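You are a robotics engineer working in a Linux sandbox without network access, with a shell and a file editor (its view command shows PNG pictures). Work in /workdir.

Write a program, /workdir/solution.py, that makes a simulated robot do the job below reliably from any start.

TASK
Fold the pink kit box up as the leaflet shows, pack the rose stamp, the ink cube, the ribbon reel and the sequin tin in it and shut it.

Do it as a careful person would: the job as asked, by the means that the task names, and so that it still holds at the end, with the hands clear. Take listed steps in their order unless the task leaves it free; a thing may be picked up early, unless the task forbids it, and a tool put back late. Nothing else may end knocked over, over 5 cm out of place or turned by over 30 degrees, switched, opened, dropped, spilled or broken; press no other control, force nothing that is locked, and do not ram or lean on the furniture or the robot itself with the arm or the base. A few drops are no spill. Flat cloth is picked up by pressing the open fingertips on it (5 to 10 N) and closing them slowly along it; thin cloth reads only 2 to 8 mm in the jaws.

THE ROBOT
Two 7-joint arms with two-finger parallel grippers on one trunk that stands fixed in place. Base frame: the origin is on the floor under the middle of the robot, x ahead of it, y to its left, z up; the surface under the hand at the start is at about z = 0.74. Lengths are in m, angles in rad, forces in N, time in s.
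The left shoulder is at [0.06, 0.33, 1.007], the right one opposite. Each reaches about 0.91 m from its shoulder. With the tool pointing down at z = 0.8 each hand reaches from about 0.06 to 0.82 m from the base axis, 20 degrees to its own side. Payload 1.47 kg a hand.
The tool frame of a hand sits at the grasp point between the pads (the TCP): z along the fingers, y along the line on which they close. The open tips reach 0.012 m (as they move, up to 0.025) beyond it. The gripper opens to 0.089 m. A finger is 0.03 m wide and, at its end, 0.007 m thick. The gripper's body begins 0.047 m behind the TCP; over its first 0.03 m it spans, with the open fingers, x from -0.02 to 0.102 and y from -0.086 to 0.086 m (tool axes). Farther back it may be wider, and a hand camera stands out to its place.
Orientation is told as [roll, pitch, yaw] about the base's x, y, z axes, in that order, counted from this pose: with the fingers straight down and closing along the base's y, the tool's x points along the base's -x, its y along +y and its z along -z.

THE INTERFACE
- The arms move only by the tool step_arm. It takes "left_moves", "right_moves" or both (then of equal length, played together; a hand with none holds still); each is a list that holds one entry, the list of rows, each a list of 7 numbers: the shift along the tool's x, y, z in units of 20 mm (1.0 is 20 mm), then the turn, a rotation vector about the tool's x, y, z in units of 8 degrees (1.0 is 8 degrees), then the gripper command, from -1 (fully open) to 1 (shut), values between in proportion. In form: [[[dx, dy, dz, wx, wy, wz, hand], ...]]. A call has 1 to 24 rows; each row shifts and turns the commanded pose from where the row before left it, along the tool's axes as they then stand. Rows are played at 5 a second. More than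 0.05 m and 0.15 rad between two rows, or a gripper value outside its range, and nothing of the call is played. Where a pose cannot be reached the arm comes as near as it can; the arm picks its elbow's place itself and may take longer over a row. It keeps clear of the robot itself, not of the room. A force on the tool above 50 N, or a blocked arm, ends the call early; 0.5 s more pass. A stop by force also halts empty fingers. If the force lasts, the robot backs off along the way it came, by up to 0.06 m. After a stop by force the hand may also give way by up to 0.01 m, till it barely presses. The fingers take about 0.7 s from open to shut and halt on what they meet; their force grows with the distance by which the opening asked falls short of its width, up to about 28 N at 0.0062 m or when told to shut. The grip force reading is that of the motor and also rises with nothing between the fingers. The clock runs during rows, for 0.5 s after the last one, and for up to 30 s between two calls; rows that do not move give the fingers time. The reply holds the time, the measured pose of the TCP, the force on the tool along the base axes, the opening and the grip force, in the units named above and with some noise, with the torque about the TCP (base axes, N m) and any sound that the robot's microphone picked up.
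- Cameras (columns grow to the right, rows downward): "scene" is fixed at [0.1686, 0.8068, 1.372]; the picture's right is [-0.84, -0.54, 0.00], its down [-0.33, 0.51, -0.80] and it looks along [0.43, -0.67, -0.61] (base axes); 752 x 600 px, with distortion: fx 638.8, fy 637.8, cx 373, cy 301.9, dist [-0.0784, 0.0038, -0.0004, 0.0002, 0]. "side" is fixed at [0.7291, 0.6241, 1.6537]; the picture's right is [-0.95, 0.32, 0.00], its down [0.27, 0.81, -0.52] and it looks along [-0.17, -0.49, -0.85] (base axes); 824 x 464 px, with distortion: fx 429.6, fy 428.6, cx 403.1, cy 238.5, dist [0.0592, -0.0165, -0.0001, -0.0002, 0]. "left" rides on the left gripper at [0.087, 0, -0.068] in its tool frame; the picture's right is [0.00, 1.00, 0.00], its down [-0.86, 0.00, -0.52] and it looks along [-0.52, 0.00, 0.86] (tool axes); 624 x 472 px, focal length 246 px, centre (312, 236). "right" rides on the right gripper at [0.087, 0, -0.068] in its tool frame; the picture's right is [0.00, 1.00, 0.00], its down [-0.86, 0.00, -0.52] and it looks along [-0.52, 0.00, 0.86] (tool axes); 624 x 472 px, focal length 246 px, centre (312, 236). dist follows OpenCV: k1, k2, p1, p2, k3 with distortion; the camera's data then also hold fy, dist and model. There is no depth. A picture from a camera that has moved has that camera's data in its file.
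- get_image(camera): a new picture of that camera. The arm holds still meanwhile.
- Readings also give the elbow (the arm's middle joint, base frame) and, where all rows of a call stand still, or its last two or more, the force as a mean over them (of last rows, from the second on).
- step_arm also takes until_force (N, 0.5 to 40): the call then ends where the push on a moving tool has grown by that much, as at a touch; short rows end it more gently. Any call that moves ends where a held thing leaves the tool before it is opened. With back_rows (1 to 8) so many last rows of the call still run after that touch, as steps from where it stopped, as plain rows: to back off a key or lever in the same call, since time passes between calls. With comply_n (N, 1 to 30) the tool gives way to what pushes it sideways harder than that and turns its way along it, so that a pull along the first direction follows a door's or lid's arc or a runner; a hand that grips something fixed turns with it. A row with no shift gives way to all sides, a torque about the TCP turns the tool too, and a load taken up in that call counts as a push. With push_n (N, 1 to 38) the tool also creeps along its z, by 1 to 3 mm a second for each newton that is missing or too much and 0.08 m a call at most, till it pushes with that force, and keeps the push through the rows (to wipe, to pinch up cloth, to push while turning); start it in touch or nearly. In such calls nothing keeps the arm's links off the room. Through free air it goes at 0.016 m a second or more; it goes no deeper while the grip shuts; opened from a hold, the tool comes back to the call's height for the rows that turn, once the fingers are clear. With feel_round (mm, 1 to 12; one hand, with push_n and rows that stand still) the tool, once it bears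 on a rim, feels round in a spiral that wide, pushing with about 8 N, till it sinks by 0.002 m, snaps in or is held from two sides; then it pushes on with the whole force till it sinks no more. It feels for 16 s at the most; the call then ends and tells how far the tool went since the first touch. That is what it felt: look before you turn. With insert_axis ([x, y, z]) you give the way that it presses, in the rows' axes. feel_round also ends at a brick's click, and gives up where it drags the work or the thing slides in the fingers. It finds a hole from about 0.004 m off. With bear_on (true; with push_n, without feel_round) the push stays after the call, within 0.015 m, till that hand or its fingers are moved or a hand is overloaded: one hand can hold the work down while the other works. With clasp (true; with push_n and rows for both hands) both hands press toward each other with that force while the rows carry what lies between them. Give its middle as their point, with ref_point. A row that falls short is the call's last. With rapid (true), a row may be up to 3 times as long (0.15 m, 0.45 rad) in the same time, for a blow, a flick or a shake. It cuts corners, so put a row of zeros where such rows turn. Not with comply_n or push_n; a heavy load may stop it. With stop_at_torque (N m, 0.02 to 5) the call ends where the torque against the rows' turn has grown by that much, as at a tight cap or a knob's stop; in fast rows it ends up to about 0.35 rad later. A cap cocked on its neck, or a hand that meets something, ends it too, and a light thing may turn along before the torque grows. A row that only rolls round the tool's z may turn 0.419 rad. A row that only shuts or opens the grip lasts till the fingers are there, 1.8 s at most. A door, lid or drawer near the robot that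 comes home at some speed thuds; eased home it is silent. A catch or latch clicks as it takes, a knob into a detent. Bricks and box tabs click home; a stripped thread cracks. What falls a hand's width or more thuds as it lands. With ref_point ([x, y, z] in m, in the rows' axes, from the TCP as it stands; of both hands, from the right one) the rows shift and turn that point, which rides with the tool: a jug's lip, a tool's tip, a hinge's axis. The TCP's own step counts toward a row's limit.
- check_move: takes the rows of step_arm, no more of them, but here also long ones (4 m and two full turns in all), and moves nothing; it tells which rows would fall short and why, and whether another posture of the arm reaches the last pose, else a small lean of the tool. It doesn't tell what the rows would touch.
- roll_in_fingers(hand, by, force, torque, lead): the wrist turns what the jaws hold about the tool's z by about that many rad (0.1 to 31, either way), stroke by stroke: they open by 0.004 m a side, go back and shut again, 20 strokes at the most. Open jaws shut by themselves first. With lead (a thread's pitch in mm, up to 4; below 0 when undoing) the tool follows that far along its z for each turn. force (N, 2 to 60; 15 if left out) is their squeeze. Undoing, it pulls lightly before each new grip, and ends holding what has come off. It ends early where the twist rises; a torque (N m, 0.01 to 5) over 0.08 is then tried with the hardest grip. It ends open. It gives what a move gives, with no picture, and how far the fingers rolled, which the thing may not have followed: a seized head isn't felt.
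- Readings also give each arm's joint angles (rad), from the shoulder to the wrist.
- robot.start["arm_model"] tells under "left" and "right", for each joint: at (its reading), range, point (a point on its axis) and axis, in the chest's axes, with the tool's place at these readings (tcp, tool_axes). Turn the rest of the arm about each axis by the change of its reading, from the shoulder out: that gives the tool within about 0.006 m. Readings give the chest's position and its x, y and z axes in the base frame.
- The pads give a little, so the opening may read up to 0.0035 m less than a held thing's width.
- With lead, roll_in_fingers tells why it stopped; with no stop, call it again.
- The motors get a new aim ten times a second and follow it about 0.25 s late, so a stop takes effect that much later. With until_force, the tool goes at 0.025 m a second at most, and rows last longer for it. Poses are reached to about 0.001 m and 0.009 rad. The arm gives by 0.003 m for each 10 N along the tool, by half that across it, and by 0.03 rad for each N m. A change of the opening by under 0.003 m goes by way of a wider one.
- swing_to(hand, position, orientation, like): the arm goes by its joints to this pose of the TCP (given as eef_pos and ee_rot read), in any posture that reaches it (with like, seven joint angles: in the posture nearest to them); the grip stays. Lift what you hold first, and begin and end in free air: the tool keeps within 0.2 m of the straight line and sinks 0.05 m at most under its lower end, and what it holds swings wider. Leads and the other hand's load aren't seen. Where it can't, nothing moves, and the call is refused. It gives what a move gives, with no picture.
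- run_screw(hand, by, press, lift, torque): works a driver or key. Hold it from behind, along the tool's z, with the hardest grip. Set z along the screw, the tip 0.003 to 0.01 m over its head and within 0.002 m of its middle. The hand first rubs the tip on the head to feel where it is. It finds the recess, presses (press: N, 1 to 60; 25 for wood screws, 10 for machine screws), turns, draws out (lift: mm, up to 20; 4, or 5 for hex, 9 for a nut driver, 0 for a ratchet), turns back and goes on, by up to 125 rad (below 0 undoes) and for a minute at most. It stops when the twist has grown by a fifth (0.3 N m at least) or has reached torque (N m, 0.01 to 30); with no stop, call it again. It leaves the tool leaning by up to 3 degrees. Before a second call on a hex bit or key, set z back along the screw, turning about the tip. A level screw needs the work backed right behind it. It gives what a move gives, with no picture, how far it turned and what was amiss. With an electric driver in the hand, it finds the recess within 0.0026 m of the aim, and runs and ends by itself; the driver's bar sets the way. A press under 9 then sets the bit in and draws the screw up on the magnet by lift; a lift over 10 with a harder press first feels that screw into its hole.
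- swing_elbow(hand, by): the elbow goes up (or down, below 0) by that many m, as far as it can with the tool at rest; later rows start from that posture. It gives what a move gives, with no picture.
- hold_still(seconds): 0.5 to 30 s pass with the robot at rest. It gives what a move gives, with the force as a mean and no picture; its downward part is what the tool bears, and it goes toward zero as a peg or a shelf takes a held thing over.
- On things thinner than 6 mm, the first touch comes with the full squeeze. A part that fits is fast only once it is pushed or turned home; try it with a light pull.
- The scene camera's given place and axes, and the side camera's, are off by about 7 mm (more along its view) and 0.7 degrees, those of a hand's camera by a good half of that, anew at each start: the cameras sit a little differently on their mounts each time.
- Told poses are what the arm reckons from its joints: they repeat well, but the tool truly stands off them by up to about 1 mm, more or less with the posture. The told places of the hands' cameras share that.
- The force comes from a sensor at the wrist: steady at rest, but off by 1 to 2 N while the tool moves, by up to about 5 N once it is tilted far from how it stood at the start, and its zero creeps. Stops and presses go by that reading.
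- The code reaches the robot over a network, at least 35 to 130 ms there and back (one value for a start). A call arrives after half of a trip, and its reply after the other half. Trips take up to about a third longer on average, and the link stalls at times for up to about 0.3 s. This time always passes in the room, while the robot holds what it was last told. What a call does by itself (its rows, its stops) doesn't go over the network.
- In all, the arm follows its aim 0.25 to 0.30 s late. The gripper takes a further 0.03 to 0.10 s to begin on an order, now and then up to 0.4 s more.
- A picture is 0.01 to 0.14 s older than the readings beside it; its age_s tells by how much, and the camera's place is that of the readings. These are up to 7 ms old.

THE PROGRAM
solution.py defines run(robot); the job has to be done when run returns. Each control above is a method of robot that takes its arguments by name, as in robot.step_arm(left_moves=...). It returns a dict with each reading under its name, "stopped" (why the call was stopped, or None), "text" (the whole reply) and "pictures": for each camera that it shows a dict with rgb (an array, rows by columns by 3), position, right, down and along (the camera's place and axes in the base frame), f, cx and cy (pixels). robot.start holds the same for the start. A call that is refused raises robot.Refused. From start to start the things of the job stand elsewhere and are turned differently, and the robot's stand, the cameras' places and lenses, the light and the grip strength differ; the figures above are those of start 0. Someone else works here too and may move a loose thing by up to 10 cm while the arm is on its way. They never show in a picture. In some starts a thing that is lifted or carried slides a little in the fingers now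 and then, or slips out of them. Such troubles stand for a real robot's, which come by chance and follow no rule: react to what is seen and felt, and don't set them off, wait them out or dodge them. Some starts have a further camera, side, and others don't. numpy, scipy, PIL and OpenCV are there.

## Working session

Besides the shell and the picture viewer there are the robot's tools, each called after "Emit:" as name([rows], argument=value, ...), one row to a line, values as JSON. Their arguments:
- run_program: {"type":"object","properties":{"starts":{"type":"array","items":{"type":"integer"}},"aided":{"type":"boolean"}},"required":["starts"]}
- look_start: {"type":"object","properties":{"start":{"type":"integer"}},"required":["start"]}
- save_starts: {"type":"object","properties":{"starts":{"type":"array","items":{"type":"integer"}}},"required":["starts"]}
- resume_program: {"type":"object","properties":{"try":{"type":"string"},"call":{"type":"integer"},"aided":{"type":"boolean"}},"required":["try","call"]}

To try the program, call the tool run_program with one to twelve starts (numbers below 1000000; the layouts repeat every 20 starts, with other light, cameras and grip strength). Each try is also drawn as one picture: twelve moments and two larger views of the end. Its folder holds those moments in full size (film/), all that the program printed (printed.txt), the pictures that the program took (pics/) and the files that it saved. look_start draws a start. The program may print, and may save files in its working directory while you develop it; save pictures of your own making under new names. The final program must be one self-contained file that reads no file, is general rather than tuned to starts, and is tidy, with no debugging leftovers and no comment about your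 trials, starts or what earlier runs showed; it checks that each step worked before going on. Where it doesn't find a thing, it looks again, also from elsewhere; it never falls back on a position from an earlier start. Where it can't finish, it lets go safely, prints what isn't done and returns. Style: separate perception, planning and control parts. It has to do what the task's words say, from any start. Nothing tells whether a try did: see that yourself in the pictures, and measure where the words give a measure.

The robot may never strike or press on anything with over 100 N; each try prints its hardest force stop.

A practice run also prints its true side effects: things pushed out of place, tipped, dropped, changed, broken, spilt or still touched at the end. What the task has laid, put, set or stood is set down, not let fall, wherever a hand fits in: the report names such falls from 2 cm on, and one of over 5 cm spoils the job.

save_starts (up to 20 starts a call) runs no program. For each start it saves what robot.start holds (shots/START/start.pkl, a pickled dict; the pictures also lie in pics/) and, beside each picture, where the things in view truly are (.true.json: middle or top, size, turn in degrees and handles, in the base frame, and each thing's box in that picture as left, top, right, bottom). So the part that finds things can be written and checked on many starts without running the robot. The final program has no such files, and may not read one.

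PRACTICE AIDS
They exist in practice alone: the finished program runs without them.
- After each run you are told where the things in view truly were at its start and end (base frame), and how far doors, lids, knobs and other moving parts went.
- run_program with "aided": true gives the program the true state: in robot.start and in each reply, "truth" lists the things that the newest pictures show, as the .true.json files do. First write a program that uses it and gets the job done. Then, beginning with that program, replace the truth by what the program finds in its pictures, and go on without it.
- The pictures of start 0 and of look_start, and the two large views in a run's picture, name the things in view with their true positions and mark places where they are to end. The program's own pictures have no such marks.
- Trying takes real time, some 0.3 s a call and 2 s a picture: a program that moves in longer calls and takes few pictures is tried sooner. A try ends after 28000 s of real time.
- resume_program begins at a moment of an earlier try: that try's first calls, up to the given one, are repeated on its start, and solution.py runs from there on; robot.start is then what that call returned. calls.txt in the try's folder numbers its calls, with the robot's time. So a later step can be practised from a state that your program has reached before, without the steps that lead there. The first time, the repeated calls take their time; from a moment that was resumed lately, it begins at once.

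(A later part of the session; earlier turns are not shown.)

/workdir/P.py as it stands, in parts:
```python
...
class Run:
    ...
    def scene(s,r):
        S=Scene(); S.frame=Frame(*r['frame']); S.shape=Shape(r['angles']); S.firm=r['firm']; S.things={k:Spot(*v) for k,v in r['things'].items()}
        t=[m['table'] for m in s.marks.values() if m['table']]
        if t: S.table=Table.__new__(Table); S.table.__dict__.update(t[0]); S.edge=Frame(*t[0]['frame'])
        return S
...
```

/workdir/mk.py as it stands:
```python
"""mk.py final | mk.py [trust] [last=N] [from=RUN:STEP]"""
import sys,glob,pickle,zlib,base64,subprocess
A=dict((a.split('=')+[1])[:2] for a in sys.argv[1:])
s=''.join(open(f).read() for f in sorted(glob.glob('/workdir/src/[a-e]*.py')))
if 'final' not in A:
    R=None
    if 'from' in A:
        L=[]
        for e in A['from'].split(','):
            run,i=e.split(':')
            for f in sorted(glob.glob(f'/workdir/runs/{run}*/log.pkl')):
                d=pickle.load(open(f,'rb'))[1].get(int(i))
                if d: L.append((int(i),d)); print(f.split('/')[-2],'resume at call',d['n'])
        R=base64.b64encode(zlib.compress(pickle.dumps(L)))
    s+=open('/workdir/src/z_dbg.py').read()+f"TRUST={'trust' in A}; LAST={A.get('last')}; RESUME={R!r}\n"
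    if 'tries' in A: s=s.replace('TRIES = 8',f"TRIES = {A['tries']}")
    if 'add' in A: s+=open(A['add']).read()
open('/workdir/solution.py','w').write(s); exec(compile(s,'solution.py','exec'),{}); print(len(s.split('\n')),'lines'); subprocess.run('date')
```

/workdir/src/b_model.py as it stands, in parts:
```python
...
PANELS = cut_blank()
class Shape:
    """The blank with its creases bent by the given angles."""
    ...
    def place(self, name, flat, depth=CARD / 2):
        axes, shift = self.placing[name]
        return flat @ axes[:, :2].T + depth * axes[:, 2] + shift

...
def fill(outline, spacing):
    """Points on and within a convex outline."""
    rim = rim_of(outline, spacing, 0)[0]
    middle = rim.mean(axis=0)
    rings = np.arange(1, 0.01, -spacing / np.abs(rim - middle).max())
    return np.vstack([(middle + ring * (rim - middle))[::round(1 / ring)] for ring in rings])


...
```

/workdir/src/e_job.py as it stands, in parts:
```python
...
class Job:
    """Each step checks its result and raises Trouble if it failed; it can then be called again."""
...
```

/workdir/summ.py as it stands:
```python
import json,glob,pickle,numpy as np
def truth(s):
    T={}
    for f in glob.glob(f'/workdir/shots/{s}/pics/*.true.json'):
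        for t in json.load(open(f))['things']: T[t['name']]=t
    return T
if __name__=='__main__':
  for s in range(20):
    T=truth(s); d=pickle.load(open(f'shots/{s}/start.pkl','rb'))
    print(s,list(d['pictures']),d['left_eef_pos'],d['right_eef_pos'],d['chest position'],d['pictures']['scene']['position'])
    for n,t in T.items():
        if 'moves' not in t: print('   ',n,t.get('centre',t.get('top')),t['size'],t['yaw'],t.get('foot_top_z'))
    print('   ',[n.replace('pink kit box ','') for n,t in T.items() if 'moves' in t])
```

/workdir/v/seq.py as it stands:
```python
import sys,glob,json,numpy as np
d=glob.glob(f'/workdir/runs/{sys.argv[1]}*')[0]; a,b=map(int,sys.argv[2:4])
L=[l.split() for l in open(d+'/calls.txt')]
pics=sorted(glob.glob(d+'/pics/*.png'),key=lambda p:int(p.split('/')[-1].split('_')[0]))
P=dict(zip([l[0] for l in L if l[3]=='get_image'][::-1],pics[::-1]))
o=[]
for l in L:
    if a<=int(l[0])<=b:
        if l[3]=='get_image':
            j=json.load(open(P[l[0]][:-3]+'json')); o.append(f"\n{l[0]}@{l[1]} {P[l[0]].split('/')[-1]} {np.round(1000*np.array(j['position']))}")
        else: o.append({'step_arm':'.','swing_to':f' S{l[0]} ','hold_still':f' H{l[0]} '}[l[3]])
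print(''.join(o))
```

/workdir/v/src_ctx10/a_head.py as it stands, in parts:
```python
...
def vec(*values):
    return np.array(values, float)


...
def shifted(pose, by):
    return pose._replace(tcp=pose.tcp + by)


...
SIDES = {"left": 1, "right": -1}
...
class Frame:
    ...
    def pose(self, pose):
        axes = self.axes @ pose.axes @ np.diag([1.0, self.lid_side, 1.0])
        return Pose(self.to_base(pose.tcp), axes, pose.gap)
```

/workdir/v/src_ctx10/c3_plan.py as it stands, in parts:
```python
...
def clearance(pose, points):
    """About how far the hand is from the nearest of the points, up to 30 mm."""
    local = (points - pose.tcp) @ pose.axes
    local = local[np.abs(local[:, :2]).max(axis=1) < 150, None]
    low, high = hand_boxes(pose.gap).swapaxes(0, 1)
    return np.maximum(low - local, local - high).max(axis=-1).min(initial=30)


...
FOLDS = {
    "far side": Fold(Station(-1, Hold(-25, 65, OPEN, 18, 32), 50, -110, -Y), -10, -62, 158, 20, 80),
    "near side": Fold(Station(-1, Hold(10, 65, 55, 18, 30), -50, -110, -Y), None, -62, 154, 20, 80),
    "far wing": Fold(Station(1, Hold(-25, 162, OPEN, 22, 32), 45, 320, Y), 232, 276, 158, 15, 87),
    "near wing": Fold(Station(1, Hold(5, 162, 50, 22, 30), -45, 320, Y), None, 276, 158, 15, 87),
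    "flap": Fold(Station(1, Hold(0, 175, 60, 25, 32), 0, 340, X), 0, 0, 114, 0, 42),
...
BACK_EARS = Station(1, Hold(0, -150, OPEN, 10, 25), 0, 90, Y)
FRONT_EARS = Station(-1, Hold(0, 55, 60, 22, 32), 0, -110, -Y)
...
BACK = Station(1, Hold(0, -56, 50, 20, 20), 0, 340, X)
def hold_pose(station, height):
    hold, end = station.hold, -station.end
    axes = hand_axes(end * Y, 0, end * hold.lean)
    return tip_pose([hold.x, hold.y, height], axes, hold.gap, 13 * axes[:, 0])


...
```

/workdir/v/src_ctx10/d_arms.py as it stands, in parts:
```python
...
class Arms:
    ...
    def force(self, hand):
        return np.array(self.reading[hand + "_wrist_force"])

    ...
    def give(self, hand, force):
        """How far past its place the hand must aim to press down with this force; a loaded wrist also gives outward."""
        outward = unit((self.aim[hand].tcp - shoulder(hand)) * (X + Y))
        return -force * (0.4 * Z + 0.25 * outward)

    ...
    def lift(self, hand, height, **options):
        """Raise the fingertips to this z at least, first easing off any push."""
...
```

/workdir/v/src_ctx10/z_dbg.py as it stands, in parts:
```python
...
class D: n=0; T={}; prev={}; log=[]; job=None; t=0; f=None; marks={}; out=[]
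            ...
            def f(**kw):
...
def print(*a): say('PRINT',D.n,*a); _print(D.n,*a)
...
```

View /workdir/v/a.png

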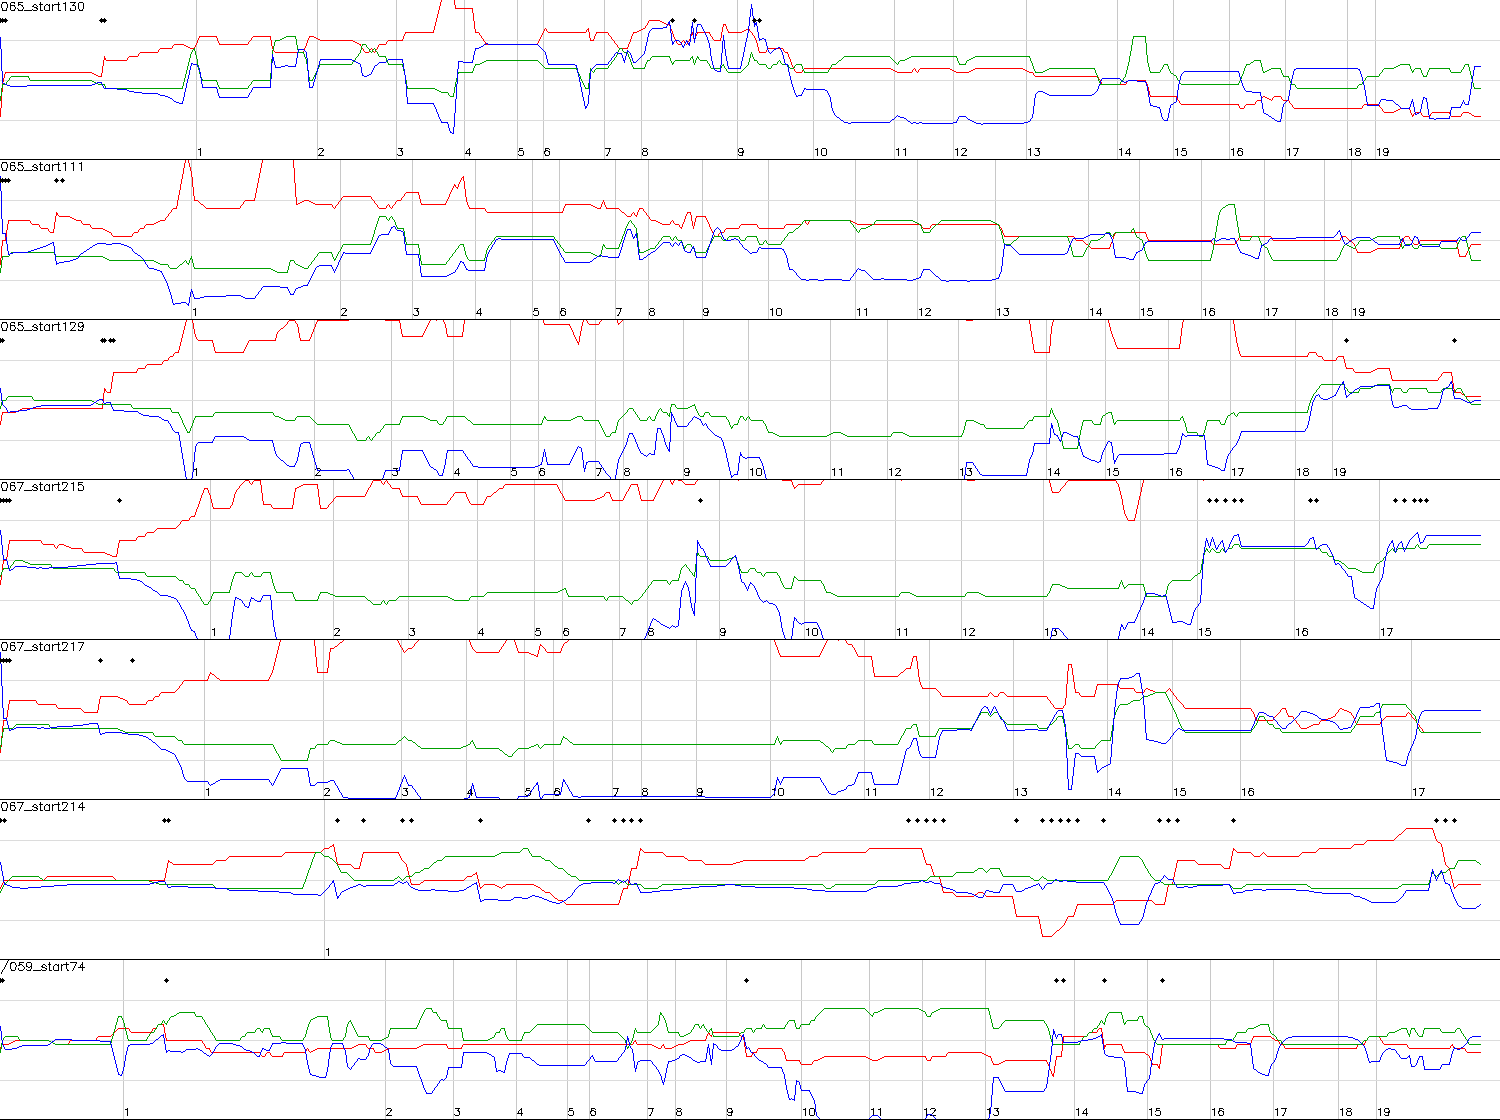

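```bash
cd /workdir && for d in runs/06[357]_*; do echo "$(basename $d) $(sed -n '/^STEP 13 /,/^STEP 14 /p' $d/log.txt | grep 'take_station' | head -4 | sed -E 's/^ [0-9]+ [a-z_\/]+ //; s/ g[0-9.]+\/[0-9]+//' | cut -d' ' -f1-3 | tr '\n' '|')"; done; echo; grep -h -A1 'fold/take_station\|fold_ear/take_station' runs/06[357]_*/log.txt | grep bear_down | sed -E 's/.*F[-0-9.]+,[-0-9.]+,([-0-9.]+).*/\1/' | sort -n | awk '{a[NR]=$1} END {print NR,a[1],a[int(NR*.1)],a[int(NR/2)],a[int(NR*.9)],a[NR]}'
```

```text
063_start100 r 0.4,-44.4,10.5 F-0.3,0.3,-0.1|r -1.4,-44.8,7.5 F-1.7,1.4,12.6|r -1.0,-44.1,6.6 F-2.6,-1.0,19.9|r -1.7,-43.9,6.6 F-1.0,0.6,18.6|
063_start102 
063_start105 r 0.7,-42.7,10.4 F-0.2,0.3,0.2|r -0.1,-42.8,8.0 F-2.0,3.1,21.1|r -0.4,-42.8,7.9 F-1.8,-0.4,22.2|
063_start106 r 1.7,-44.1,11.7 F-0.0,-0.2,-0.1|r 0.2,-44.0,7.2 F-2.1,2.0,16.8|r -0.0,-44.1,7.0 F-0.3,0.3,20.0|
063_start107 r 0.8,-44.2,11.5 F-0.2,-1.6,0.1|r 0.0,-43.7,7.6 F1.4,-0.4,11.4|r 0.6,-43.6,7.5 F-3.8,-2.9,20.5|r -0.2,-43.7,7.2 F-0.7,-0.7,19.3|
063_start111 r -0.0,-43.3,11.2 F-0.4,0.2,0.7|r -0.3,-43.2,8.4 F-1.2,1.7,18.4|r -0.7,-43.2,8.4 F-0.1,0.5,19.6|
063_start112 r 0.9,-43.7,12.1 F0.2,-0.2,-0.1|r -0.5,-43.6,7.7 F1.5,1.9,11.3|r 0.4,-43.5,7.7 F-3.5,-1.8,21.2|r -0.6,-43.4,7.4 F0.1,0.1,18.7|
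063_start115 r 0.7,-43.1,11.0 F-0.1,0.1,0.1|r -0.0,-43.3,7.9 F-0.1,3.2,14.3|r -0.1,-43.2,7.6 F-2.8,-1.5,20.4|r -0.4,-43.3,7.7 F-0.4,-0.0,18.5|
063_start116 r -0.3,-42.5,11.1 F0.3,0.1,0.5|r -0.2,-42.2,7.6 F-0.3,2.9,16.0|r -0.2,-42.2,7.3 F-2.2,-1.3,20.1|r -0.8,-42.4,7.4 F-0.3,1.5,20.2|
063_start118 r -0.5,-44.0,10.0 F-0.4,-0.1,-0.3|r -1.1,-43.1,7.5 F0.3,0.9,12.6|r -0.4,-43.2,7.3 F-3.1,-1.1,21.3|r -0.9,-43.1,7.2 F-1.3,0.6,19.6|
063_start119 r 0.1,-43.3,12.7 F0.3,-0.8,0.1|r -1.0,-43.7,7.7 F-0.2,2.2,15.6|r -1.0,-43.6,7.6 F-0.8,-1.3,19.1|
065_start102 r 0.0,-43.6,12.2 F0.6,0.3,-0.2|r -0.7,-43.3,8.1 F-0.4,3.4,15.8|r -1.0,-43.3,7.9 F-1.3,-1.5,19.8|r -1.1,-43.3,7.8 F1.2,1.3,19.5|
065_start105 r -0.1,-44.0,11.4 F0.3,-0.2,-0.3|r -1.1,-44.0,8.2 F-0.9,3.2,15.8|r -1.5,-44.0,7.9 F-0.9,-2.2,19.1|r -1.7,-44.0,7.9 F0.7,-0.3,17.8|
065_start107 r 0.0,-43.4,11.8 F-1.1,-1.5,0.9|r -0.5,-43.7,7.7 F0.5,-0.5,11.8|r 0.3,-43.9,7.4 F-4.8,-2.2,20.6|r -0.8,-43.9,7.2 F-1.7,-1.5,19.1|
065_start111 r -0.3,-44.2,11.1 F-0.1,0.2,0.3|r -1.8,-44.2,7.5 F-0.7,3.8,15.1|r -1.3,-44.0,7.3 F-3.1,-2.8,21.5|r -2.0,-44.0,7.4 F0.2,1.4,20.1|
065_start112 r -0.8,-43.1,11.9 F0.2,0.6,0.2|r -1.8,-42.7,7.9 F1.1,2.4,11.8|r -0.7,-42.5,7.7 F-4.1,-0.7,20.6|r -2.4,-42.7,7.4 F0.1,1.3,20.3|
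065_start119 r -1.0,-44.8,11.6 F-0.3,-1.1,0.5|r -1.2,-44.6,7.8 F-0.5,0.9,14.7|r -1.0,-44.7,7.6 F-2.5,-1.8,19.9|r -1.5,-44.6,7.6 F-0.5,-1.4,19.0|
065_start123 r -0.1,-44.4,10.3 F1.4,-0.3,1.0|r -0.4,-44.4,7.7 F1.4,0.1,16.1|r -0.4,-44.4,7.6 F0.1,-0.1,20.0|
065_start129 r 0.7,-44.1,11.4 F0.8,-0.3,0.3|r 0.0,-44.5,7.5 F2.2,1.9,10.9|r 0.4,-44.5,7.2 F-2.3,-1.3,19.4|r -0.4,-44.5,7.2 F-0.3,-0.1,19.8|
065_start130 r -0.5,-43.7,11.6 F0.4,-0.7,0.2|r -1.2,-44.0,7.8 F-1.0,1.8,13.6|r -1.3,-43.9,7.5 F-3.1,-1.9,20.4|r -1.9,-43.6,7.6 F-0.0,-0.2,19.8|
065_start133 r -0.6,-43.3,11.3 F-0.3,-0.2,2.1|r -0.4,-43.4,7.3 F0.4,2.7,15.7|r -0.4,-43.3,7.1 F-2.9,-1.5,20.6|r -0.9,-43.4,7.2 F-0.9,0.8,20.5|
067_start214 
067_start215 r -0.0,-44.0,13.0 F0.0,-0.7,0.2|r -0.9,-43.8,7.9 F1.3,1.7,10.9|r -0.1,-43.9,7.9 F-2.3,-1.3,19.9|r -0.8,-43.8,7.6 F-1.3,0.5,20.5|
067_start217 l -0.3,-43.7,11.2 F-0.3,0.0,0.3|l -0.6,-44.0,7.6 F-1.8,1.8,15.9|l -0.9,-43.9,7.4 F-2.2,0.0,19.2|

161 12.3 14.1 18.5 24.3 28.1
```

```bash
cd /workdir && for s in 215 217; do n=$(grep hold_still runs/066_start$s/calls.txt | sed -n 5p | cut -d' ' -f1); echo "== $s $n"; ./py v/seq.py 066_start$s $((n-75)) $n; awk -v a=$((n-75)) -v b=$((n-35)) '$1>=a && $1<=b {printf "%s%s:%.1f ", substr($4,1,2),$1,$2-p} {p=$2}' runs/066_start$s/calls.txt; echo; done; sed -n '/^STEP 13 /,/^STEP 14 /p' runs/067_start215/log.txt | head -14 | cut -c1-100; n=$(grep '^STEP 13' runs/067_start215/log.txt | awk '{print $(NF-2)}');  awk -v a=$((n)) -v b=$((n+14)) '$1>=a && $1<=b {printf "%s%s:%.1f ", substr($4,1,2),$1,$2-p} {p=$2}' runs/067_start215/calls.txt
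```

```text
== 215 390

315@566.4 358_left.png [390. 395. 932.]
316@566.6 359_right.png [445.  47. 796.].....
322@578.1 366_left.png [530. 328. 931.]
323@578.2 367_right.png [444.  59. 865.].....
329@588.0 373_left.png [530. 329. 931.]
330@588.1 374_right.png [440.  56. 790.].........
340@608.0 385_left.png [530. 328. 930.]
341@608.2 386_right.png [440.  54. 790.]................
358@639.8 404_left.png [ 373.  278. 1050.]
359@639.9 405_right.png [ 373. -276. 1048.]....
364@646.8 410_left.png [ 522.  278. 1050.]
365@647.0 411_right.png [ 523. -276. 1048.]...
369@653.5 415_left.png [ 447.  408. 1050.]
370@653.6 416_right.png [ 449. -406. 1047.].....
376@665.5 422_left.png [534. 329. 930.]
377@665.6 423_right.png [ 448. -166.  873.].....
383@673.5 430_left.png [532. 327. 930.]
384@673.7 431_right.png [ 446. -168.  802.]..... H390 
ge315:0.0 ge316:0.2 st317:2.8 st318:1.4 st319:3.7 st320:1.6 st321:1.9 ge322:0.1 ge323:0.1 st324:1.8 st325:2.8 st326:1.8 st327:1.4 st328:1.9 ge329:0.1 ge330:0.1 st331:2.3 st332:2.4 st333:1.2 st334:1.9 st335:2.0 st336:2.7 st337:3.3 st338:1.2 st339:2.9 ge340:0.0 ge341:0.2 st342:2.3 st343:1.4 st344:2.0 st345:3.2 st346:2.7 st347:0.8 st348:4.1 st349:1.7 st350:2.4 st351:2.0 st352:0.9 st353:1.8 st354:1.7 st355:1.6 
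== 217 354

279@519.2 320_right.png [ 381. -395.  930.]... H283 ..
286@548.5 328_left.png [447. -49. 797.]
287@548.6 329_right.png [ 381. -394.  931.].....
293@560.1 336_left.png [443. -60. 866.]
294@560.3 337_right.png [ 525. -329.  930.].....
300@570.6 343_left.png [438. -59. 789.]
301@570.8 344_right.png [ 523. -330.  931.].........
311@589.6 355_left.png [438. -57. 789.]
312@589.7 356_right.png [ 523. -330.  931.]............
325@618.4 369_left.png [ 376.  277. 1051.]
326@618.5 370_right.png [ 374. -277. 1051.]...
330@624.8 375_left.png [ 526.  277. 1050.]
331@625.0 376_right.png [ 523. -278. 1051.]...
335@631.9 380_left.png [ 451.  407. 1050.]
336@632.0 381_right.png [ 448. -406. 1051.]....
341@642.9 386_left.png [449. 168. 875.]
342@643.1 387_right.png [ 527. -330.  931.]....
347@650.1 392_left.png [449. 168. 803.]
348@650.2 393_right.png [ 525. -330.  931.]..... H354 
ge279:0.2 st280:3.2 st281:3.1 st282:3.2 ho283:15.6 st284:1.8 st285:2.3 ge286:0.1 ge287:0.1 st288:2.8 st289:1.4 st290:2.9 st291:2.4 st292:1.9 ge293:0.1 ge294:0.2 st295:1.7 st296:2.8 st297:2.0 st298:1.9 st299:1.8 ge300:0.1 ge301:0.2 st302:2.2 st303:2.2 st304:1.3 st305:1.9 st306:2.0 st307:2.4 st308:3.3 st309:1.3 st310:2.1 ge311:0.1 ge312:0.1 st313:2.2 st314:1.5 st315:2.7 st316:5.9 st317:1.0 st318:2.3 st319:2.2 
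STEP 13 raise the back wall call 336 t 605
 337 release/lift r 1.4,189.0,40.9 g62.8/0 F0.4,-0.6,1.2 b444,-13,0 
  [337] stopped in row 8 (right hand): the held thing left the tool; the commanded pose is now the m
 338 release/lift r -2.9,185.7,95.5 g60.0/0 F-0.4,-0.4,-0.1  WT=81
 339 travel_both/travel r -0.2,-43.1,81.3 g49.9/0 F0.0,-0.7,-0.3  
 340 travel_both/travel r -0.3,-43.0,81.4 g49.9/0 F-0.2,-0.7,-0.1  
 341 travel_both/travel l 0.1,341.3,109.7 g88.8/0 F-0.2,-0.0,0.1  
FIT 343 442.2,-13.5,-0.5 q0.82 err -1.8,-0.5,-0.5 
 344 raise_back/take_station r -0.0,-44.0,13.0 g49.9/0 F0.0,-0.7,0.2  
 345 take_station/bear_down r -0.9,-43.8,7.9 g50.8/2 F1.3,1.7,10.9  
 346 take_station/bear_down r -0.1,-43.9,7.9 g50.8/5 F-2.3,-1.3,19.9  
 347 take_station/bear_down r -0.8,-43.8,7.6 g50.8/5 F-1.3,0.5,20.5  
 348 reach/travel l -0.2,341.6,110.0 g88.8/0 F-0.3,-0.0,-0.1  
FIT 350 444.9,-12.7,-0.1 q0.75 err 0.9,0.3,-0.1 
ge336:0.2 st337:2.8 st338:1.4 st339:3.3 st340:1.3 st341:1.8 ge342:0.1 ge343:0.2 st344:1.7 st345:1.8 st346:1.5 st347:1.2 st348:1.9 ge349:0.0 ge350:0.2 
```

```bash
cd /workdir && ./py - <<'E'
from P import *
ims=[cv2.imread(f'runs/{p}.png') for p in ('066_start215/pics/385_left','066_start215/pics/386_right','066_start217/pics/355_left','066_start217/pics/356_right')]
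cv2.imwrite('v/a.png',np.vstack([np.hstack(ims[:2]),np.hstack(ims[2:])]))
sh=Shape({'near side':89,'far side':89,'near back ear':85,'far back ear':85,'front wall':90,'wall top':90,'inner wall':90,'near front ear':90,'far front ear':90,'near wing':92,'far wing':92})
for nm,st in [(k,f.station) for k,f in FOLDS.items()]+[('BE',BACK_EARS),('FE',FRONT_EARS),('BACK',BACK)]:
    p=hold_pose(st,3)
    print(nm,(p.tcp+p.axes@vec(87,0,-68)).round(),(p.tcp+p.axes@vec(116,0,-55)).round(),{n:round(c,1) for n in PANELS if (c:=clearance(p,sh.place(n,fill(PANELS[n].outline,3))))<6})
E
```

```text
far side [-25. 160.  56.] [-25. 184.  35.] {'floor': np.float64(0.9), 'near side': np.float64(-4.9), 'near back ear': np.float64(-1.1), 'far back ear': np.float64(-0.2)}
near side [ 10. 163.  66.] [ 10. 187.  44.] {'floor': np.float64(1.3), 'near back ear': np.float64(0.1), 'far side': np.float64(4.3), 'far back ear': np.float64(-1.1)}
far wing [-25.  63.  50.] [-25.  41.  27.] {'lid': np.float64(0.6), 'near wing': np.float64(-2.7), 'near back ear': np.float64(-4.3)}
near wing [ 5. 59. 59.] [ 5. 37. 36.] {'lid': np.float64(1.0)}
flap [ 0. 70. 52.] [ 0. 50. 28.] {'lid': np.float64(0.5), 'near back ear': np.float64(3.8), 'far back ear': np.float64(3.8)}
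BE [   0. -237.   69.] [   0. -263.   51.] {}
FE [  0. 157.  58.] [  0. 179.  35.] {'floor': np.float64(1.0), 'near back ear': np.float64(4.2), 'far back ear': np.float64(4.2)}
BACK [   0. -157.   63.] [   0. -179.   41.] {'floor': np.float64(1.3), 'wall top': np.float64(0.5), 'inner wall': np.float64(0.5), 'near front ear': np.float64(4.4), 'far front ear': np.float64(4.4)}
```

View /workdir/v/a.png

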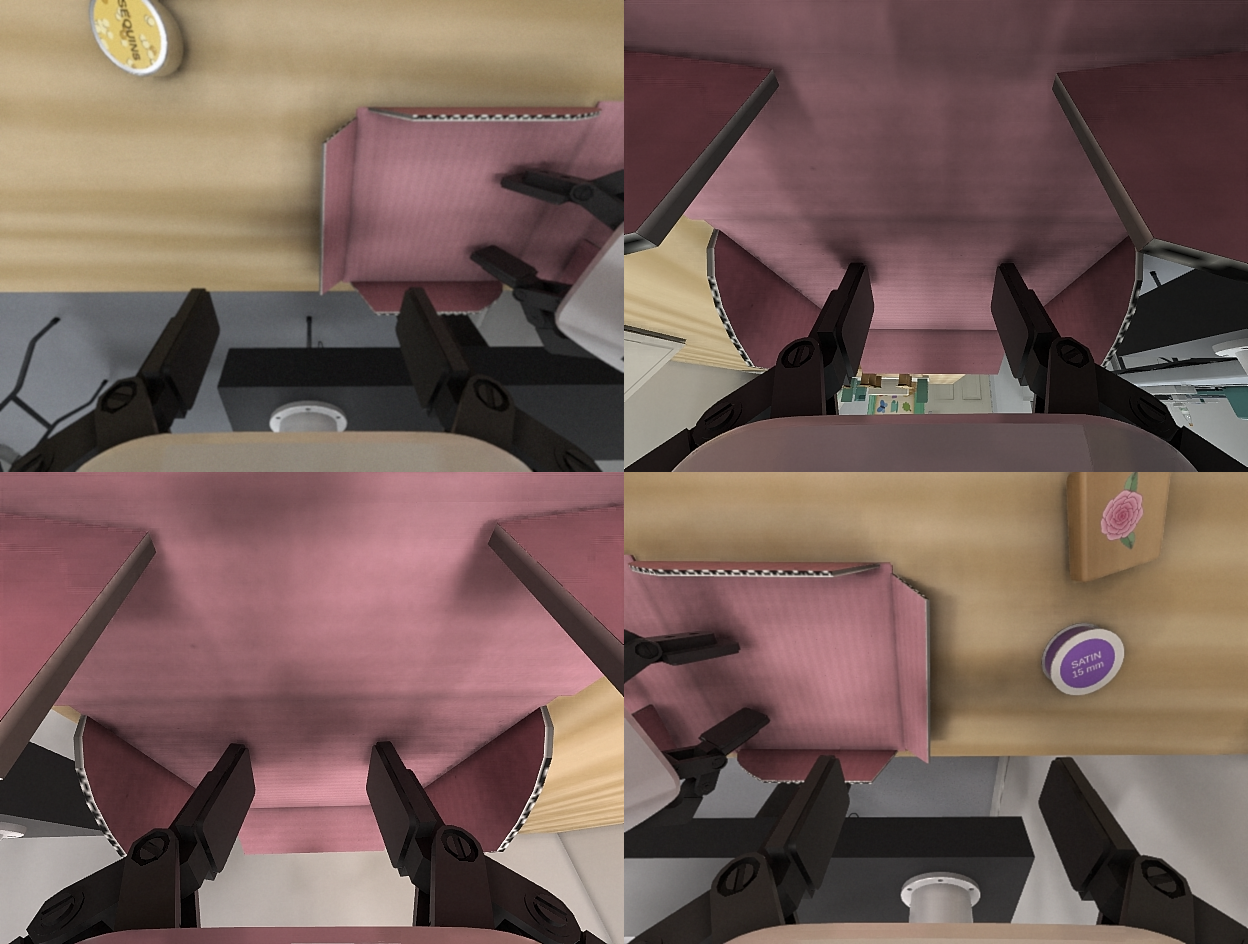

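```bash
cd /workdir && cat > v/probe2.py <<'E'

def probe(self):
    a=self.arms; h='left'
    a.aim={k:a.pose(k) for k in SIDES}
    print(a.reading['left_joint angles'],a.force(h),a.pose(h).gap)
    a.aim[h]=a.aim[h]._replace(gap=60)
    a.unloaded={h:shifted(a.aim[h],-a.give(h,32))}
    try: a.lift(h,self.scene.height+115)
    except Trouble as e: print(e)
    print(a.reading['text'])
Job.steps=lambda s:[('',None)]*13+[('probe',lambda:probe(s))]
E
./py mk.py tries=1 from=067_start217:13 add=v/probe2.py
```

```text
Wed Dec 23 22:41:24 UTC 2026
067_start217 resume at call 317
1780 lines
```

Emit:
resume_program(try="066_start217", call=312, aided=true)

```text
start 217: the program ran to its end; ended at 593 s after 2 calls; force stops 0; side effects: none; picture: runs/069_start217/film.png
truly, at the start (base frame, m): pink kit box middle [0.567, -0.015, 0.741], turned -174.0 degrees; rose stamp middle [0.541, -0.428, 0.751], turned 18.0 degrees; pink kit box inside top [0.568, -0.017, 0.743], turned -174.0 degrees; ink cube middle [0.54, 0.239, 0.75], turned 62.0 degrees; ribbon reel middle [0.455, -0.435, 0.75], turned -65.0 degrees; sequin tin middle [0.557, 0.35, 0.751], turned -29.0 degrees; pink kit box right lid wing middle [0.492, -0.252, 0.741], turned to 0.0 degrees (shut 90.0, open 0.0); pink kit box right back ear middle [0.47, -0.14, 0.741], turned to 0.0 degrees (shut 90.0, open 0.0); pink kit box right front ear middle [0.447, 0.088, 0.741], turned to -0.0 degrees (shut 90.0, open 0.0); pink kit box right side middle [0.458, -0.026, 0.741], turned to 0.0 degrees (shut 90.0, open 0.0); pink kit box lid middle [0.591, -0.238, 0.741], turned to 0.0 degrees (shut 90.0, open 0.0); pink kit box wall top middle [0.553, 0.128, 0.741], turned to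 -0.0 degrees (shut 90.0, open 0.0); pink kit box front wall middle [0.556, 0.099, 0.741], turned to -0.0 degrees (shut 90.0, open 0.0); pink kit box inner wall middle [0.55, 0.156, 0.741], turned to 0.0 degrees (shut 90.0, open 0.0); pink kit box back wall middle [0.579, -0.129, 0.741], turned to -0.0 degrees (shut 90.0, open 0.0); pink kit box lid flap middle [0.601, -0.342, 0.741], turned to 0.0 degrees (shut 90.0, open 0.0)
truly, at the end (base frame, m): pink kit box middle [0.444, 0.012, 0.742], turned 179.0 degrees; rose stamp middle [0.541, -0.428, 0.751], turned 18.0 degrees; pink kit box inside top [0.444, 0.01, 0.743], turned 179.0 degrees; ink cube middle [0.597, 0.265, 0.75], turned 59.0 degrees; ribbon reel middle [0.455, -0.435, 0.75], turned -65.0 degrees; sequin tin middle [0.557, 0.35, 0.751], turned -29.0 degrees; pink kit box lid flap middle [0.438, -0.308, 0.759], turned to 54.2 degrees (shut 90.0, open 0.0); pink kit box lid middle [0.44, -0.212, 0.741], turned to 0.0 degrees (shut 90.0, open 0.0); pink kit box right lid wing middle [0.361, -0.214, 0.761], turned to 92.2 degrees (shut 90.0, open 0.0); pink kit box left lid wing middle [0.518, -0.217, 0.761], turned to 94.6 degrees (shut 90.0, open 0.0); pink kit box back wall middle [0.442, -0.103, 0.742], turned to -0.0 degrees (shut 90.0, open 0.0); pink kit box right back ear middle [0.386, -0.076, 0.767], turned to 83.1 degrees (shut 90.0, open 0.0); pink kit box left back ear middle [0.498, -0.078, 0.767], turned to 83.7 degrees (shut 90.0, open 0.0); pink kit box right side middle [0.359, 0.014, 0.767], turned to 89.2 degrees (shut 90.0, open 0.0); pink kit box left side middle [0.528, 0.011, 0.767], turned to 89.2 degrees (shut 90.0, open 0.0); pink kit box wall top middle [0.445, 0.098, 0.793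], turned to 90.3 degrees (shut 90.0, open 0.0)
truly, parts that move: pink kit box right lid wing turns from 90 (shut) to 0 (open) degrees: 0 at the start, 0 to 154.1 on the way, 92.2 at the end; pink kit box right back ear turns from 90 (shut) to 0 (open) degrees: 0 at the start, -27.9 to 157.9 on the way, 83.1 at the end; pink kit box right front ear turns from 90 (shut) to 0 (open) degrees: -0 at the start, -27.9 to 159.7 on the way, 89.6 at the end; pink kit box right side turns from 90 (shut) to 0 (open) degrees: 0 at the start, 0 to 146.7 on the way, 89.2 at the end; pink kit box lid turns from 90 (shut) to 0 (open) degrees: 0 at the start, -0.4 to 0.2 on the way, 0 at the end; pink kit box wall top turns from 90 (shut) to 0 (open) degrees: -0 at the start, -0.8 to 97.1 on the way, 90.3 at the end; pink kit box front wall turns from 90 (shut) to 0 (open) degrees: -0 at the start, -0.1 to 90.7 on the way, 89.4 at the end; pink kit box inner wall turns from 90 (shut) to 0 (open) degrees: 0 at the start, 0 to 100.7 on the way, 88.9 at the end
317 [-1.515, -0.909, 2.222, 1.812, 1.497, 0.86, 1.452] [-1.5  1.8 32.3] 63.9
319 t: 593.3
left_eef_pos: [0.44, -0.1697, 0.8681]
left_ee_rot: [0.017, -0.438, -1.595]
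left_wrist_force: [-0.4, -0.1, 0.6]
left_moment: [0.05, -0.11, 0.05]
left_finger_gap: 0.0597
left_grip_force: 0.1
left_joint angles: [-1.408, -0.784, 2.033, 1.789, 1.288, 0.99, 1.634]
left_elbow: [0.07, 0.102, 1.198]
right_eef_pos: [0.4379, -0.3294, 0.8626]
right_ee_rot: [-0.002, 0.002, 3.126]
right_wrist_force: [-0.3, -0.2, -0.1]
right_moment: [0.04, -0.03, 0.01]
right_finger_gap: 0.0888
right_grip_force: 0.1
right_joint angles: [-0.593, -0.175, 0.595, 2.525, 0.143, 0.764, -0.094]
right_elbow: [0.0698, -0.301, 1.3032]
left joints allow a turn about the tool's z of: [4.887, -1.396]
chest position: [-0.0, 0.0001, 1.007]
chest axes: [[1.0, 0.0, 0.0], [0.0, 1.0, 0.0], [0.0, 0.0, 1.0]]
319 DONE t 593
```

```bash
cd /workdir && cat runs/069_start217/log.txt | head -8 | cut -c1-200; cat > solution.py <<'E'
def run(robot):
    print(robot.start["text"])
    robot.get_image(camera="left"); robot.get_image(camera="right")
E
```

```text
STEP 13 probe call 317 t 0
PRINT 317 [-1.515, -0.909, 2.222, 1.812, 1.497, 0.86, 1.452] [-1.5  1.8 32.3] 63.9
 318 probe/lift l -5.0,191.9,41.9 g62.7/0 F0.2,0.6,4.0 b444,12,179 IW=89 FL=54 LW=95 RW=92 LS=89 RS=89 LBE=84 RBE=83
  [318] stopped in row 8 (left hand): the held thing left the tool; the commanded pose is now the measured one
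 319 probe/lift l -3.0,190.6,108.9 g59.7/0 F-0.4,0.1,0.6  WT=90
PRINT 319 t: 593.3
left_eef_pos: [0.44, -0.1697, 0.8681]
left_ee_rot: [0.017, -0.438, -1.595]
```

Emit:
resume_program(try="066_start217", call=313)

```text
start 217: the program ran to its end; ended at 592 s after 2 calls; force stops 1, the hardest at 50 N; side effects: kit box lid is still touched; picture: runs/070_start217/film.png
truly, at the start (base frame, m): pink kit box middle [0.567, -0.015, 0.741], turned -174.0 degrees; rose stamp middle [0.541, -0.428, 0.751], turned 18.0 degrees; pink kit box inside top [0.568, -0.017, 0.743], turned -174.0 degrees; ink cube middle [0.54, 0.239, 0.75], turned 62.0 degrees; ribbon reel middle [0.455, -0.435, 0.75], turned -65.0 degrees; sequin tin middle [0.557, 0.35, 0.751], turned -29.0 degrees; pink kit box right lid wing middle [0.492, -0.252, 0.741], turned to 0.0 degrees (shut 90.0, open 0.0); pink kit box right back ear middle [0.47, -0.14, 0.741], turned to 0.0 degrees (shut 90.0, open 0.0); pink kit box right front ear middle [0.447, 0.088, 0.741], turned to -0.0 degrees (shut 90.0, open 0.0); pink kit box right side middle [0.458, -0.026, 0.741], turned to 0.0 degrees (shut 90.0, open 0.0); pink kit box lid middle [0.591, -0.238, 0.741], turned to 0.0 degrees (shut 90.0, open 0.0); pink kit box wall top middle [0.553, 0.128, 0.741], turned to -0.0 degrees (shut 90.0, open 0.0); pink kit box front wall middle [0.556, 0.099, 0.741], turned to -0.0 degrees (shut 90.0, open 0.0); pink kit box inner wall middle [0.55, 0.156, 0.741], turned to 0.0 degrees (shut 90.0, open 0.0); pink kit box back wall middle [0.579, -0.129, 0.741], turned to -0.0 degrees (shut 90.0, open 0.0); pink kit box lid flap middle [0.601, -0.342, 0.741], turned to 0.0 degrees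 (shut 90.0, open 0.0)
truly, at the end (base frame, m): pink kit box middle [0.445, 0.011, 0.742], turned 179.0 degrees; rose stamp middle [0.541, -0.428, 0.751], turned 18.0 degrees; pink kit box inside top [0.445, 0.009, 0.743], turned 179.0 degrees; ink cube middle [0.597, 0.265, 0.75], turned 59.0 degrees; ribbon reel middle [0.455, -0.435, 0.75], turned -65.0 degrees; sequin tin middle [0.557, 0.35, 0.751], turned -29.0 degrees; pink kit box lid middle [0.442, -0.213, 0.741], turned to 0.0 degrees (shut 90.0, open 0.0); pink kit box back wall middle [0.443, -0.104, 0.741], turned to -0.0 degrees (shut 90.0, open 0.0); pink kit box left lid wing middle [0.52, -0.218, 0.761], turned to 94.6 degrees (shut 90.0, open 0.0); pink kit box right lid wing middle [0.363, -0.215, 0.761], turned to 92.2 degrees (shut 90.0, open 0.0); pink kit box left back ear middle [0.5, -0.078, 0.767], turned to 83.7 degrees (shut 90.0, open 0.0); pink kit box right back ear middle [0.388, -0.077, 0.767], turned to 83.1 degrees (shut 90.0, open 0.0); pink kit box lid flap middle [0.44, -0.309, 0.759], turned to 54.1 degrees (shut 90.0, open 0.0); pink kit box left side middle [0.529, 0.01, 0.767], turned to 89.2 degrees (shut 90.0, open 0.0); pink kit box right side middle [0.361, 0.012, 0.767], turned to 89.2 degrees (shut 90.0, open 0.0); pink kit box wall top middle [0.446, 0.097, 0.793], turned to 90.3 degrees (shut 90.0, open 0.0)
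truly, parts that move: pink kit box right lid wing turns from 90 (shut) to 0 (open) degrees: 0 at the start, 0 to 92.2 on the way, 92.2 at the end; pink kit box right back ear turns from 90 (shut) to 0 (open) degrees: 0 at the start, 0 to 83.1 on the way, 83.1 at the end; pink kit box right front ear turns from 90 (shut) to 0 (open) degrees: -0 at the start, -0 to -0 on the way, -0 at the end; pink kit box right side turns from 90 (shut) to 0 (open) degrees: 0 at the start, 0 to 89.2 on the way, 89.2 at the end; pink kit box lid turns from 90 (shut) to 0 (open) degrees: 0 at the start, 0 to 0.2 on the way, 0 at the end; pink kit box wall top turns from 90 (shut) to 0 (open) degrees: -0 at the start, -0 to 90.3 on the way, 90.3 at the end; pink kit box front wall turns from 90 (shut) to 0 (open) degrees: -0 at the start, -0 to -0 on the way, -0 at the end; pink kit box inner wall turns from 90 (shut) to 0 (open) degrees: 0 at the start, 0 to 0 on the way, 0 at the end
t: 591.9
left_eef_pos: [0.4423, -0.1659, 0.7681]
left_ee_rot: [-0.007, -0.435, -1.59]
left_wrist_force: [-1.2, 1.1, 4.0]
left_moment: [0.07, -0.09, 0.03]
left_finger_gap: 0.0588
left_grip_force: 0.1
left_joint angles: [-1.538, -0.925, 2.211, 1.772, 1.457, 0.911, 1.492]
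left_elbow: [0.0939, 0.0759, 1.158]
right_eef_pos: [0.4377, -0.3295, 0.8626]
right_ee_rot: [-0.002, 0.002, 3.126]
right_wrist_force: [-0.5, -0.3, -0.5]
right_moment: [0.04, -0.08, 0.01]
right_finger_gap: 0.0888
right_grip_force: 0.0
right_joint angles: [-0.593, -0.175, 0.595, 2.525, 0.143, 0.764, -0.094]
right_elbow: [0.0698, -0.3009, 1.3029]
left joints allow a turn about the tool's z of: [4.538, -1.571]
chest position: [-0.0, 0.0001, 1.007]
chest axes: [[1.0, 0.0, 0.0], [0.0, 1.0, 0.0], [0.0, 0.0, 1.0]]
stops so far: 1, the hardest at 50 N
stopped in row 6 (left hand): the force on the tool passed its limit at 50 N (the readings are from after the stop); the commanded pose is now the measured one
```

```bash
cd /workdir && ./py mk.py final; grep -r -B1 "passed its limit" runs/*/log.txt runs/*/printed.txt 2>/dev/null | sed -E 's/\(the readings.*//; s/the force on the tool passed its limit//' | cut -c1-190 | tail -50
```

```text
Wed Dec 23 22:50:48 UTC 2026
1682 lines
runs/052_start57/log.txt:  [171] stopped in row 6 (left hand):  at 52 N 
runs/052_start57/log.txt:PRINT 171 Could not crease the top of the front wall: stopped in row 6 (left hand):  at 52 N 
--
runs/055_start57/log.txt- 191 lock_front l 2.5,-73.8,48.7 g34.1/0 F1.0,0.5,4.0 b443,10,180 IW=41.8 WT=50.8 FW=91.1 LFE=96 RFE=97
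runs/055_start57/log.txt:  [191] stopped in row 3 (left hand):  at 53 N 
runs/055_start57/log.txt:PRINT 191 Could not roll the inner wall over and lock it: stopped in row 3 (left hand):  at 53 N 
--
runs/057_start73/log.txt- 55 place_blank/shove l -41.1,395.6,-5.2 g0.8/1 F-1.4,-0.1,-0.8 r -106.0,-107.7,-0.0 g0.0/22 F0.1,0.5,0.9 b437,-83,1 
runs/057_start73/log.txt:  [55] stopped in row 24 (left hand):  at 50 N 
runs/057_start73/log.txt:PRINT 55 Could not bring the blank to the table's edge: stopped in row 24 (left hand):  at 50 N 
--
runs/065_start111/log.txt- 111 shove/touch r -93.6,-167.3,0.7 g0.0/0 F-0.3,-0.6,1.4  
runs/065_start111/log.txt:  [111] stopped in row 9 (right hand):  at 50 N 
--
runs/020_start7/printed.txt-roll(88, 60, 90, 18) t176 c33 tip 1.1,-70.9,56.4 g27 F -12.2,8.2,37.6 box 542,-82,0 IW=68 WT=10 FW=96 LFE=126 RFE=125
runs/020_start7/printed.txt:  [34] stopped in row 2 (right hand):  at 52 N 
--
runs/020_start7/printed.txt-    raise Trouble(stopped)
runs/020_start7/printed.txt:<run_path>.Trouble: stopped in row 2 (right hand):  at 52 N 
--
runs/023_start7/printed.txt-rel t149 c22 tip 67.2,51.0,90.5 g44 F -0.1,-0.1,-0.2 box 534,-83,3 BW=-2 RS=84 RBE=9
runs/023_start7/printed.txt:  [23] stopped in row 10 (left hand):  at 50 N 
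--
runs/023_start7/printed.txt-    raise Trouble(stopped)
runs/023_start7/printed.txt:<run_path>.Trouble: stopped in row 10 (left hand):  at 50 N 
--
runs/024_start7/printed.txt-ear t172 c47 tip 76.2,-58.6,10.2 g20 F -0.1,0.6,-0.1 box 543,-81,0 RS=88 RFE=158
runs/024_start7/printed.txt:  [49] stopped in row 2 (left hand):  at 50 N 
--
runs/024_start7/printed.txt-    raise Trouble(stopped)
runs/024_start7/printed.txt:<run_path>.Trouble: stopped in row 2 (left hand):  at 50 N 
--
runs/036_start7/printed.txt-90,88 t518 c23 tip 4.6,-44.8,80.0 g0.0 F -8.2,12.8,30.0 box 541,-221,-4 
runs/036_start7/printed.txt:  [26] stopped in row 10 (left hand):  at 52 N 
--
runs/036_start7/printed.txt-    raise Trouble(stopped)
runs/036_start7/printed.txt:<run_path>.Trouble: stopped in row 10 (left hand):  at 52 N 
--
runs/052_start57/printed.txt:171 Could not crease the top of the front wall: stopped in row 6 (left hand):  at 52 N 
--
runs/055_start57/printed.txt:191 Could not roll the inner wall over and lock it: stopped in row 3 (left hand):  at 53 N 
--
runs/057_start73/printed.txt:55 Could not bring the blank to the table's edge: stopped in row 24 (left hand):  at 50 N 
--
runs/066_start215/printed.txt:Could not raise the back wall: stopped in row 5 (right hand):  at 50 N 
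--
runs/066_start217/printed.txt:Could not raise the back wall: stopped in row 6 (left hand):  at 50 N 
--
runs/070_start217/printed.txt-stops so far: 1, the hardest at 50 N
runs/070_start217/printed.txt:stopped in row 6 (left hand):  at 50 N 
```

```bash
cd /workdir && cat v/jumps.py; ./py v/jumps.py 2>&1 | tail -30; cat v/routes.py; ls -d runs/0{58,59,60,63,65,67}_* | tr '\n' ' '
```

```text
import glob,pickle,numpy as np,sys
for d in sorted(glob.glob('/workdir/runs/*/log.pkl')):
    if len(sys.argv)>1 and d.split('/')[-2]<sys.argv[1]: continue
    log,marks=pickle.load(open(d,'rb'))
    last={}; out=[]
    for r in log:
        for n,t in r['T'].items():
            if n in('pink kit box','rose stamp','ink cube','ribbon reel','sequin tin'):
                c=1000*np.array(t['centre'][:2])
                if n in last and np.linalg.norm(c-last[n][0])>12:
                    b=1000*np.array(r['T']['pink kit box']['centre'][:2])
                    st=max([i for i,m in marks.items() if m['n']<=r['n']])
                    if n=='pink kit box' or np.abs(c-b).max()>80: out.append(f"{n.split()[-1]} s{st} c{last[n][2]}-{r['n']} {np.linalg.norm(c-last[n][0]):.0f}mm {t['yaw']-last[n][1]:.0f}d")
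                last[n]=(c,t['yaw'],r['n'])
    if out: print(d.split('/')[-2],'|'.join(out))
059_start61 stamp s1 c63-72 97mm 4d|box s2 c83-92 67mm -28d
059_start64 stamp s1 c65-74 73mm 6d|tin s1 c82-91 217mm 0d|box s2 c100-109 105mm 11d
059_start74 stamp s1 c74-83 21mm 0d|reel s1 c104-113 49mm -1d|box s1 c129-139 80mm 18d|box s2 c145-157 18mm 1d
059_start75 reel s1 c71-80 55mm -1d|box s2 c91-104 59mm 18d|box s8 c215-248 18mm 0d
059_start88 tin s1 c64-75 301mm -61d|box s2 c84-93 85mm 8d|stamp s14 c334-359 116mm 52d|stamp s14 c359-363 74mm 0d|stamp s14 c369-395 222mm -330d
059_start97 cube s1 c69-78 57mm -2d|box s2 c88-98 129mm 353d
063_start100 stamp s1 c83-93 82mm 8d|stamp s1 c98-107 26mm -1d|box s2 c123-135 73mm 1d
063_start102 tin s1 c77-86 40mm 0d|box s2 c95-104 104mm 12d|box s6 c226-234 14mm -8d
063_start105 cube s1 c77-86 211mm 0d|box s2 c95-104 59mm 25d|cube s15 c434-474 426mm 0d
063_start106 stamp s1 c81-90 101mm -2d|box s2 c100-110 110mm -14d|reel s16 c413-425 89mm -4d
063_start107 stamp s1 c88-97 29mm 1d|cube s1 c110-119 75mm 0d|box s2 c130-140 70mm 3d|cube s15 c447-481 401mm -26d|tin s18 c528-567 333mm -46d
063_start111 stamp s1 c74-83 26mm 2d|cube s1 c92-101 146mm -1d|box s1 c112-121 156mm -3d
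063_start112 reel s1 c82-88 53mm 1d|reel s1 c92-101 101mm 0d|box s2 c114-124 97mm -10d|cube s15 c414-451 388mm 0d|tin s17 c496-534 423mm 0d
063_start115 reel s1 c90-99 55mm -1d|box s2 c116-129 58mm 16d
063_start116 tin s1 c74-99 76mm -1d|tin s1 c107-116 78mm 0d|box s2 c125-134 82mm 14d
063_start118 stamp s1 c93-102 62mm -2d|box s2 c117-127 109mm -22d
063_start119 stamp s1 c76-85 146mm 61d|cube s1 c94-103 26mm 0d|box s2 c112-121 130mm 0d
065_start102 tin s1 c69-73 57mm -15d|tin s1 c76-85 48mm 0d|box s2 c94-103 104mm 12d
065_start105 cube s1 c75-84 210mm 1d|box s2 c93-102 59mm 26d|reel s16 c403-437 260mm 0d
065_start107 stamp s1 c81-87 98mm -2d|cube s1 c113-122 75mm 0d|box s2 c133-143 70mm 3d
065_start111 cube s1 c76-85 146mm -1d|box s1 c96-105 157mm -3d
065_start112 reel s1 c91-100 98mm 0d|box s2 c112-122 98mm -9d|stamp s14 c386-391 99mm 6d
065_start119 stamp s1 c75-84 145mm 60d|cube s1 c92-101 26mm -1d|box s2 c110-119 130mm 0d
065_start123 box s2 c87-99 32mm -1d|reel s16 c402-411 75mm 0d
065_start129 cube s1 c82-91 49mm 0d|box s2 c104-115 41mm 7d
065_start130 cube s1 c84-93 24mm 0d|box s2 c105-117 110mm -12d
065_start133 stamp s1 c82-91 44mm 0d|box s2 c102-111 130mm -29d|tin s17 c439-450 80mm -10d
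067_start214 stamp s1 c119-128 20mm -3d|reel s1 c228-237 48mm 0d
067_start215 reel s1 c80-89 54mm -1d|box s2 c100-110 59mm 18d
067_start217 cube s1 c75-84 57mm -2d|box s2 c95-104 129mm 354d|reel s16 c387-395 84mm -7d
from P import *
for d in sorted(glob.glob('/workdir/runs/063*/log.pkl')+glob.glob('/workdir/runs/059*/log.pkl')):
    R=Run(d.split('/')[-2]); out=[]
    for i,name in enumerate(KINDS):
        m=R.marks.get(14+i)
        if not m: continue
        S=R.scene(m); t0=time.time()
        g=plan_grasp(S,name); sp=plan_slot(S,g,14)
        if not sp: out.append('aside'); continue
        p=plan_route(S,g.hand,g.pose._replace(gap=0),g.at(sp,0),24,g)
        z=np.array([tip_of(q)[2]-S.height for q in p])
        out.append(f"{name.split()[1]} z{z.max():.0f} n{len(p)}/{(z>56).sum()} r{min(spare_reach(g.hand,q) for q in p):.0f} c{min(clearance(q,S.table.tall) for q in p):.0f} t{time.time()-t0:.0f}")
    if out: print(d.split('/')[-2][9:],' | '.join(out))
runs/058_start68 runs/059_start61 runs/059_start64 runs/059_start74 runs/059_start75 runs/059_start88 runs/059_start97 runs/060_start75 runs/063_start100 runs/063_start102 runs/063_start105 runs/063_start106 runs/063_start107 runs/063_start111 runs/063_start112 runs/063_start115 runs/063_start116 runs/063_start118 runs/063_start119 runs/065_start102 runs/065_start105 runs/065_start107 runs/065_start111 runs/065_start112 runs/065_start119 runs/065_start123 runs/065_start129 runs/065_start130 runs/065_start133 runs/067_start214 runs/067_start215 runs/067_start217 
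```

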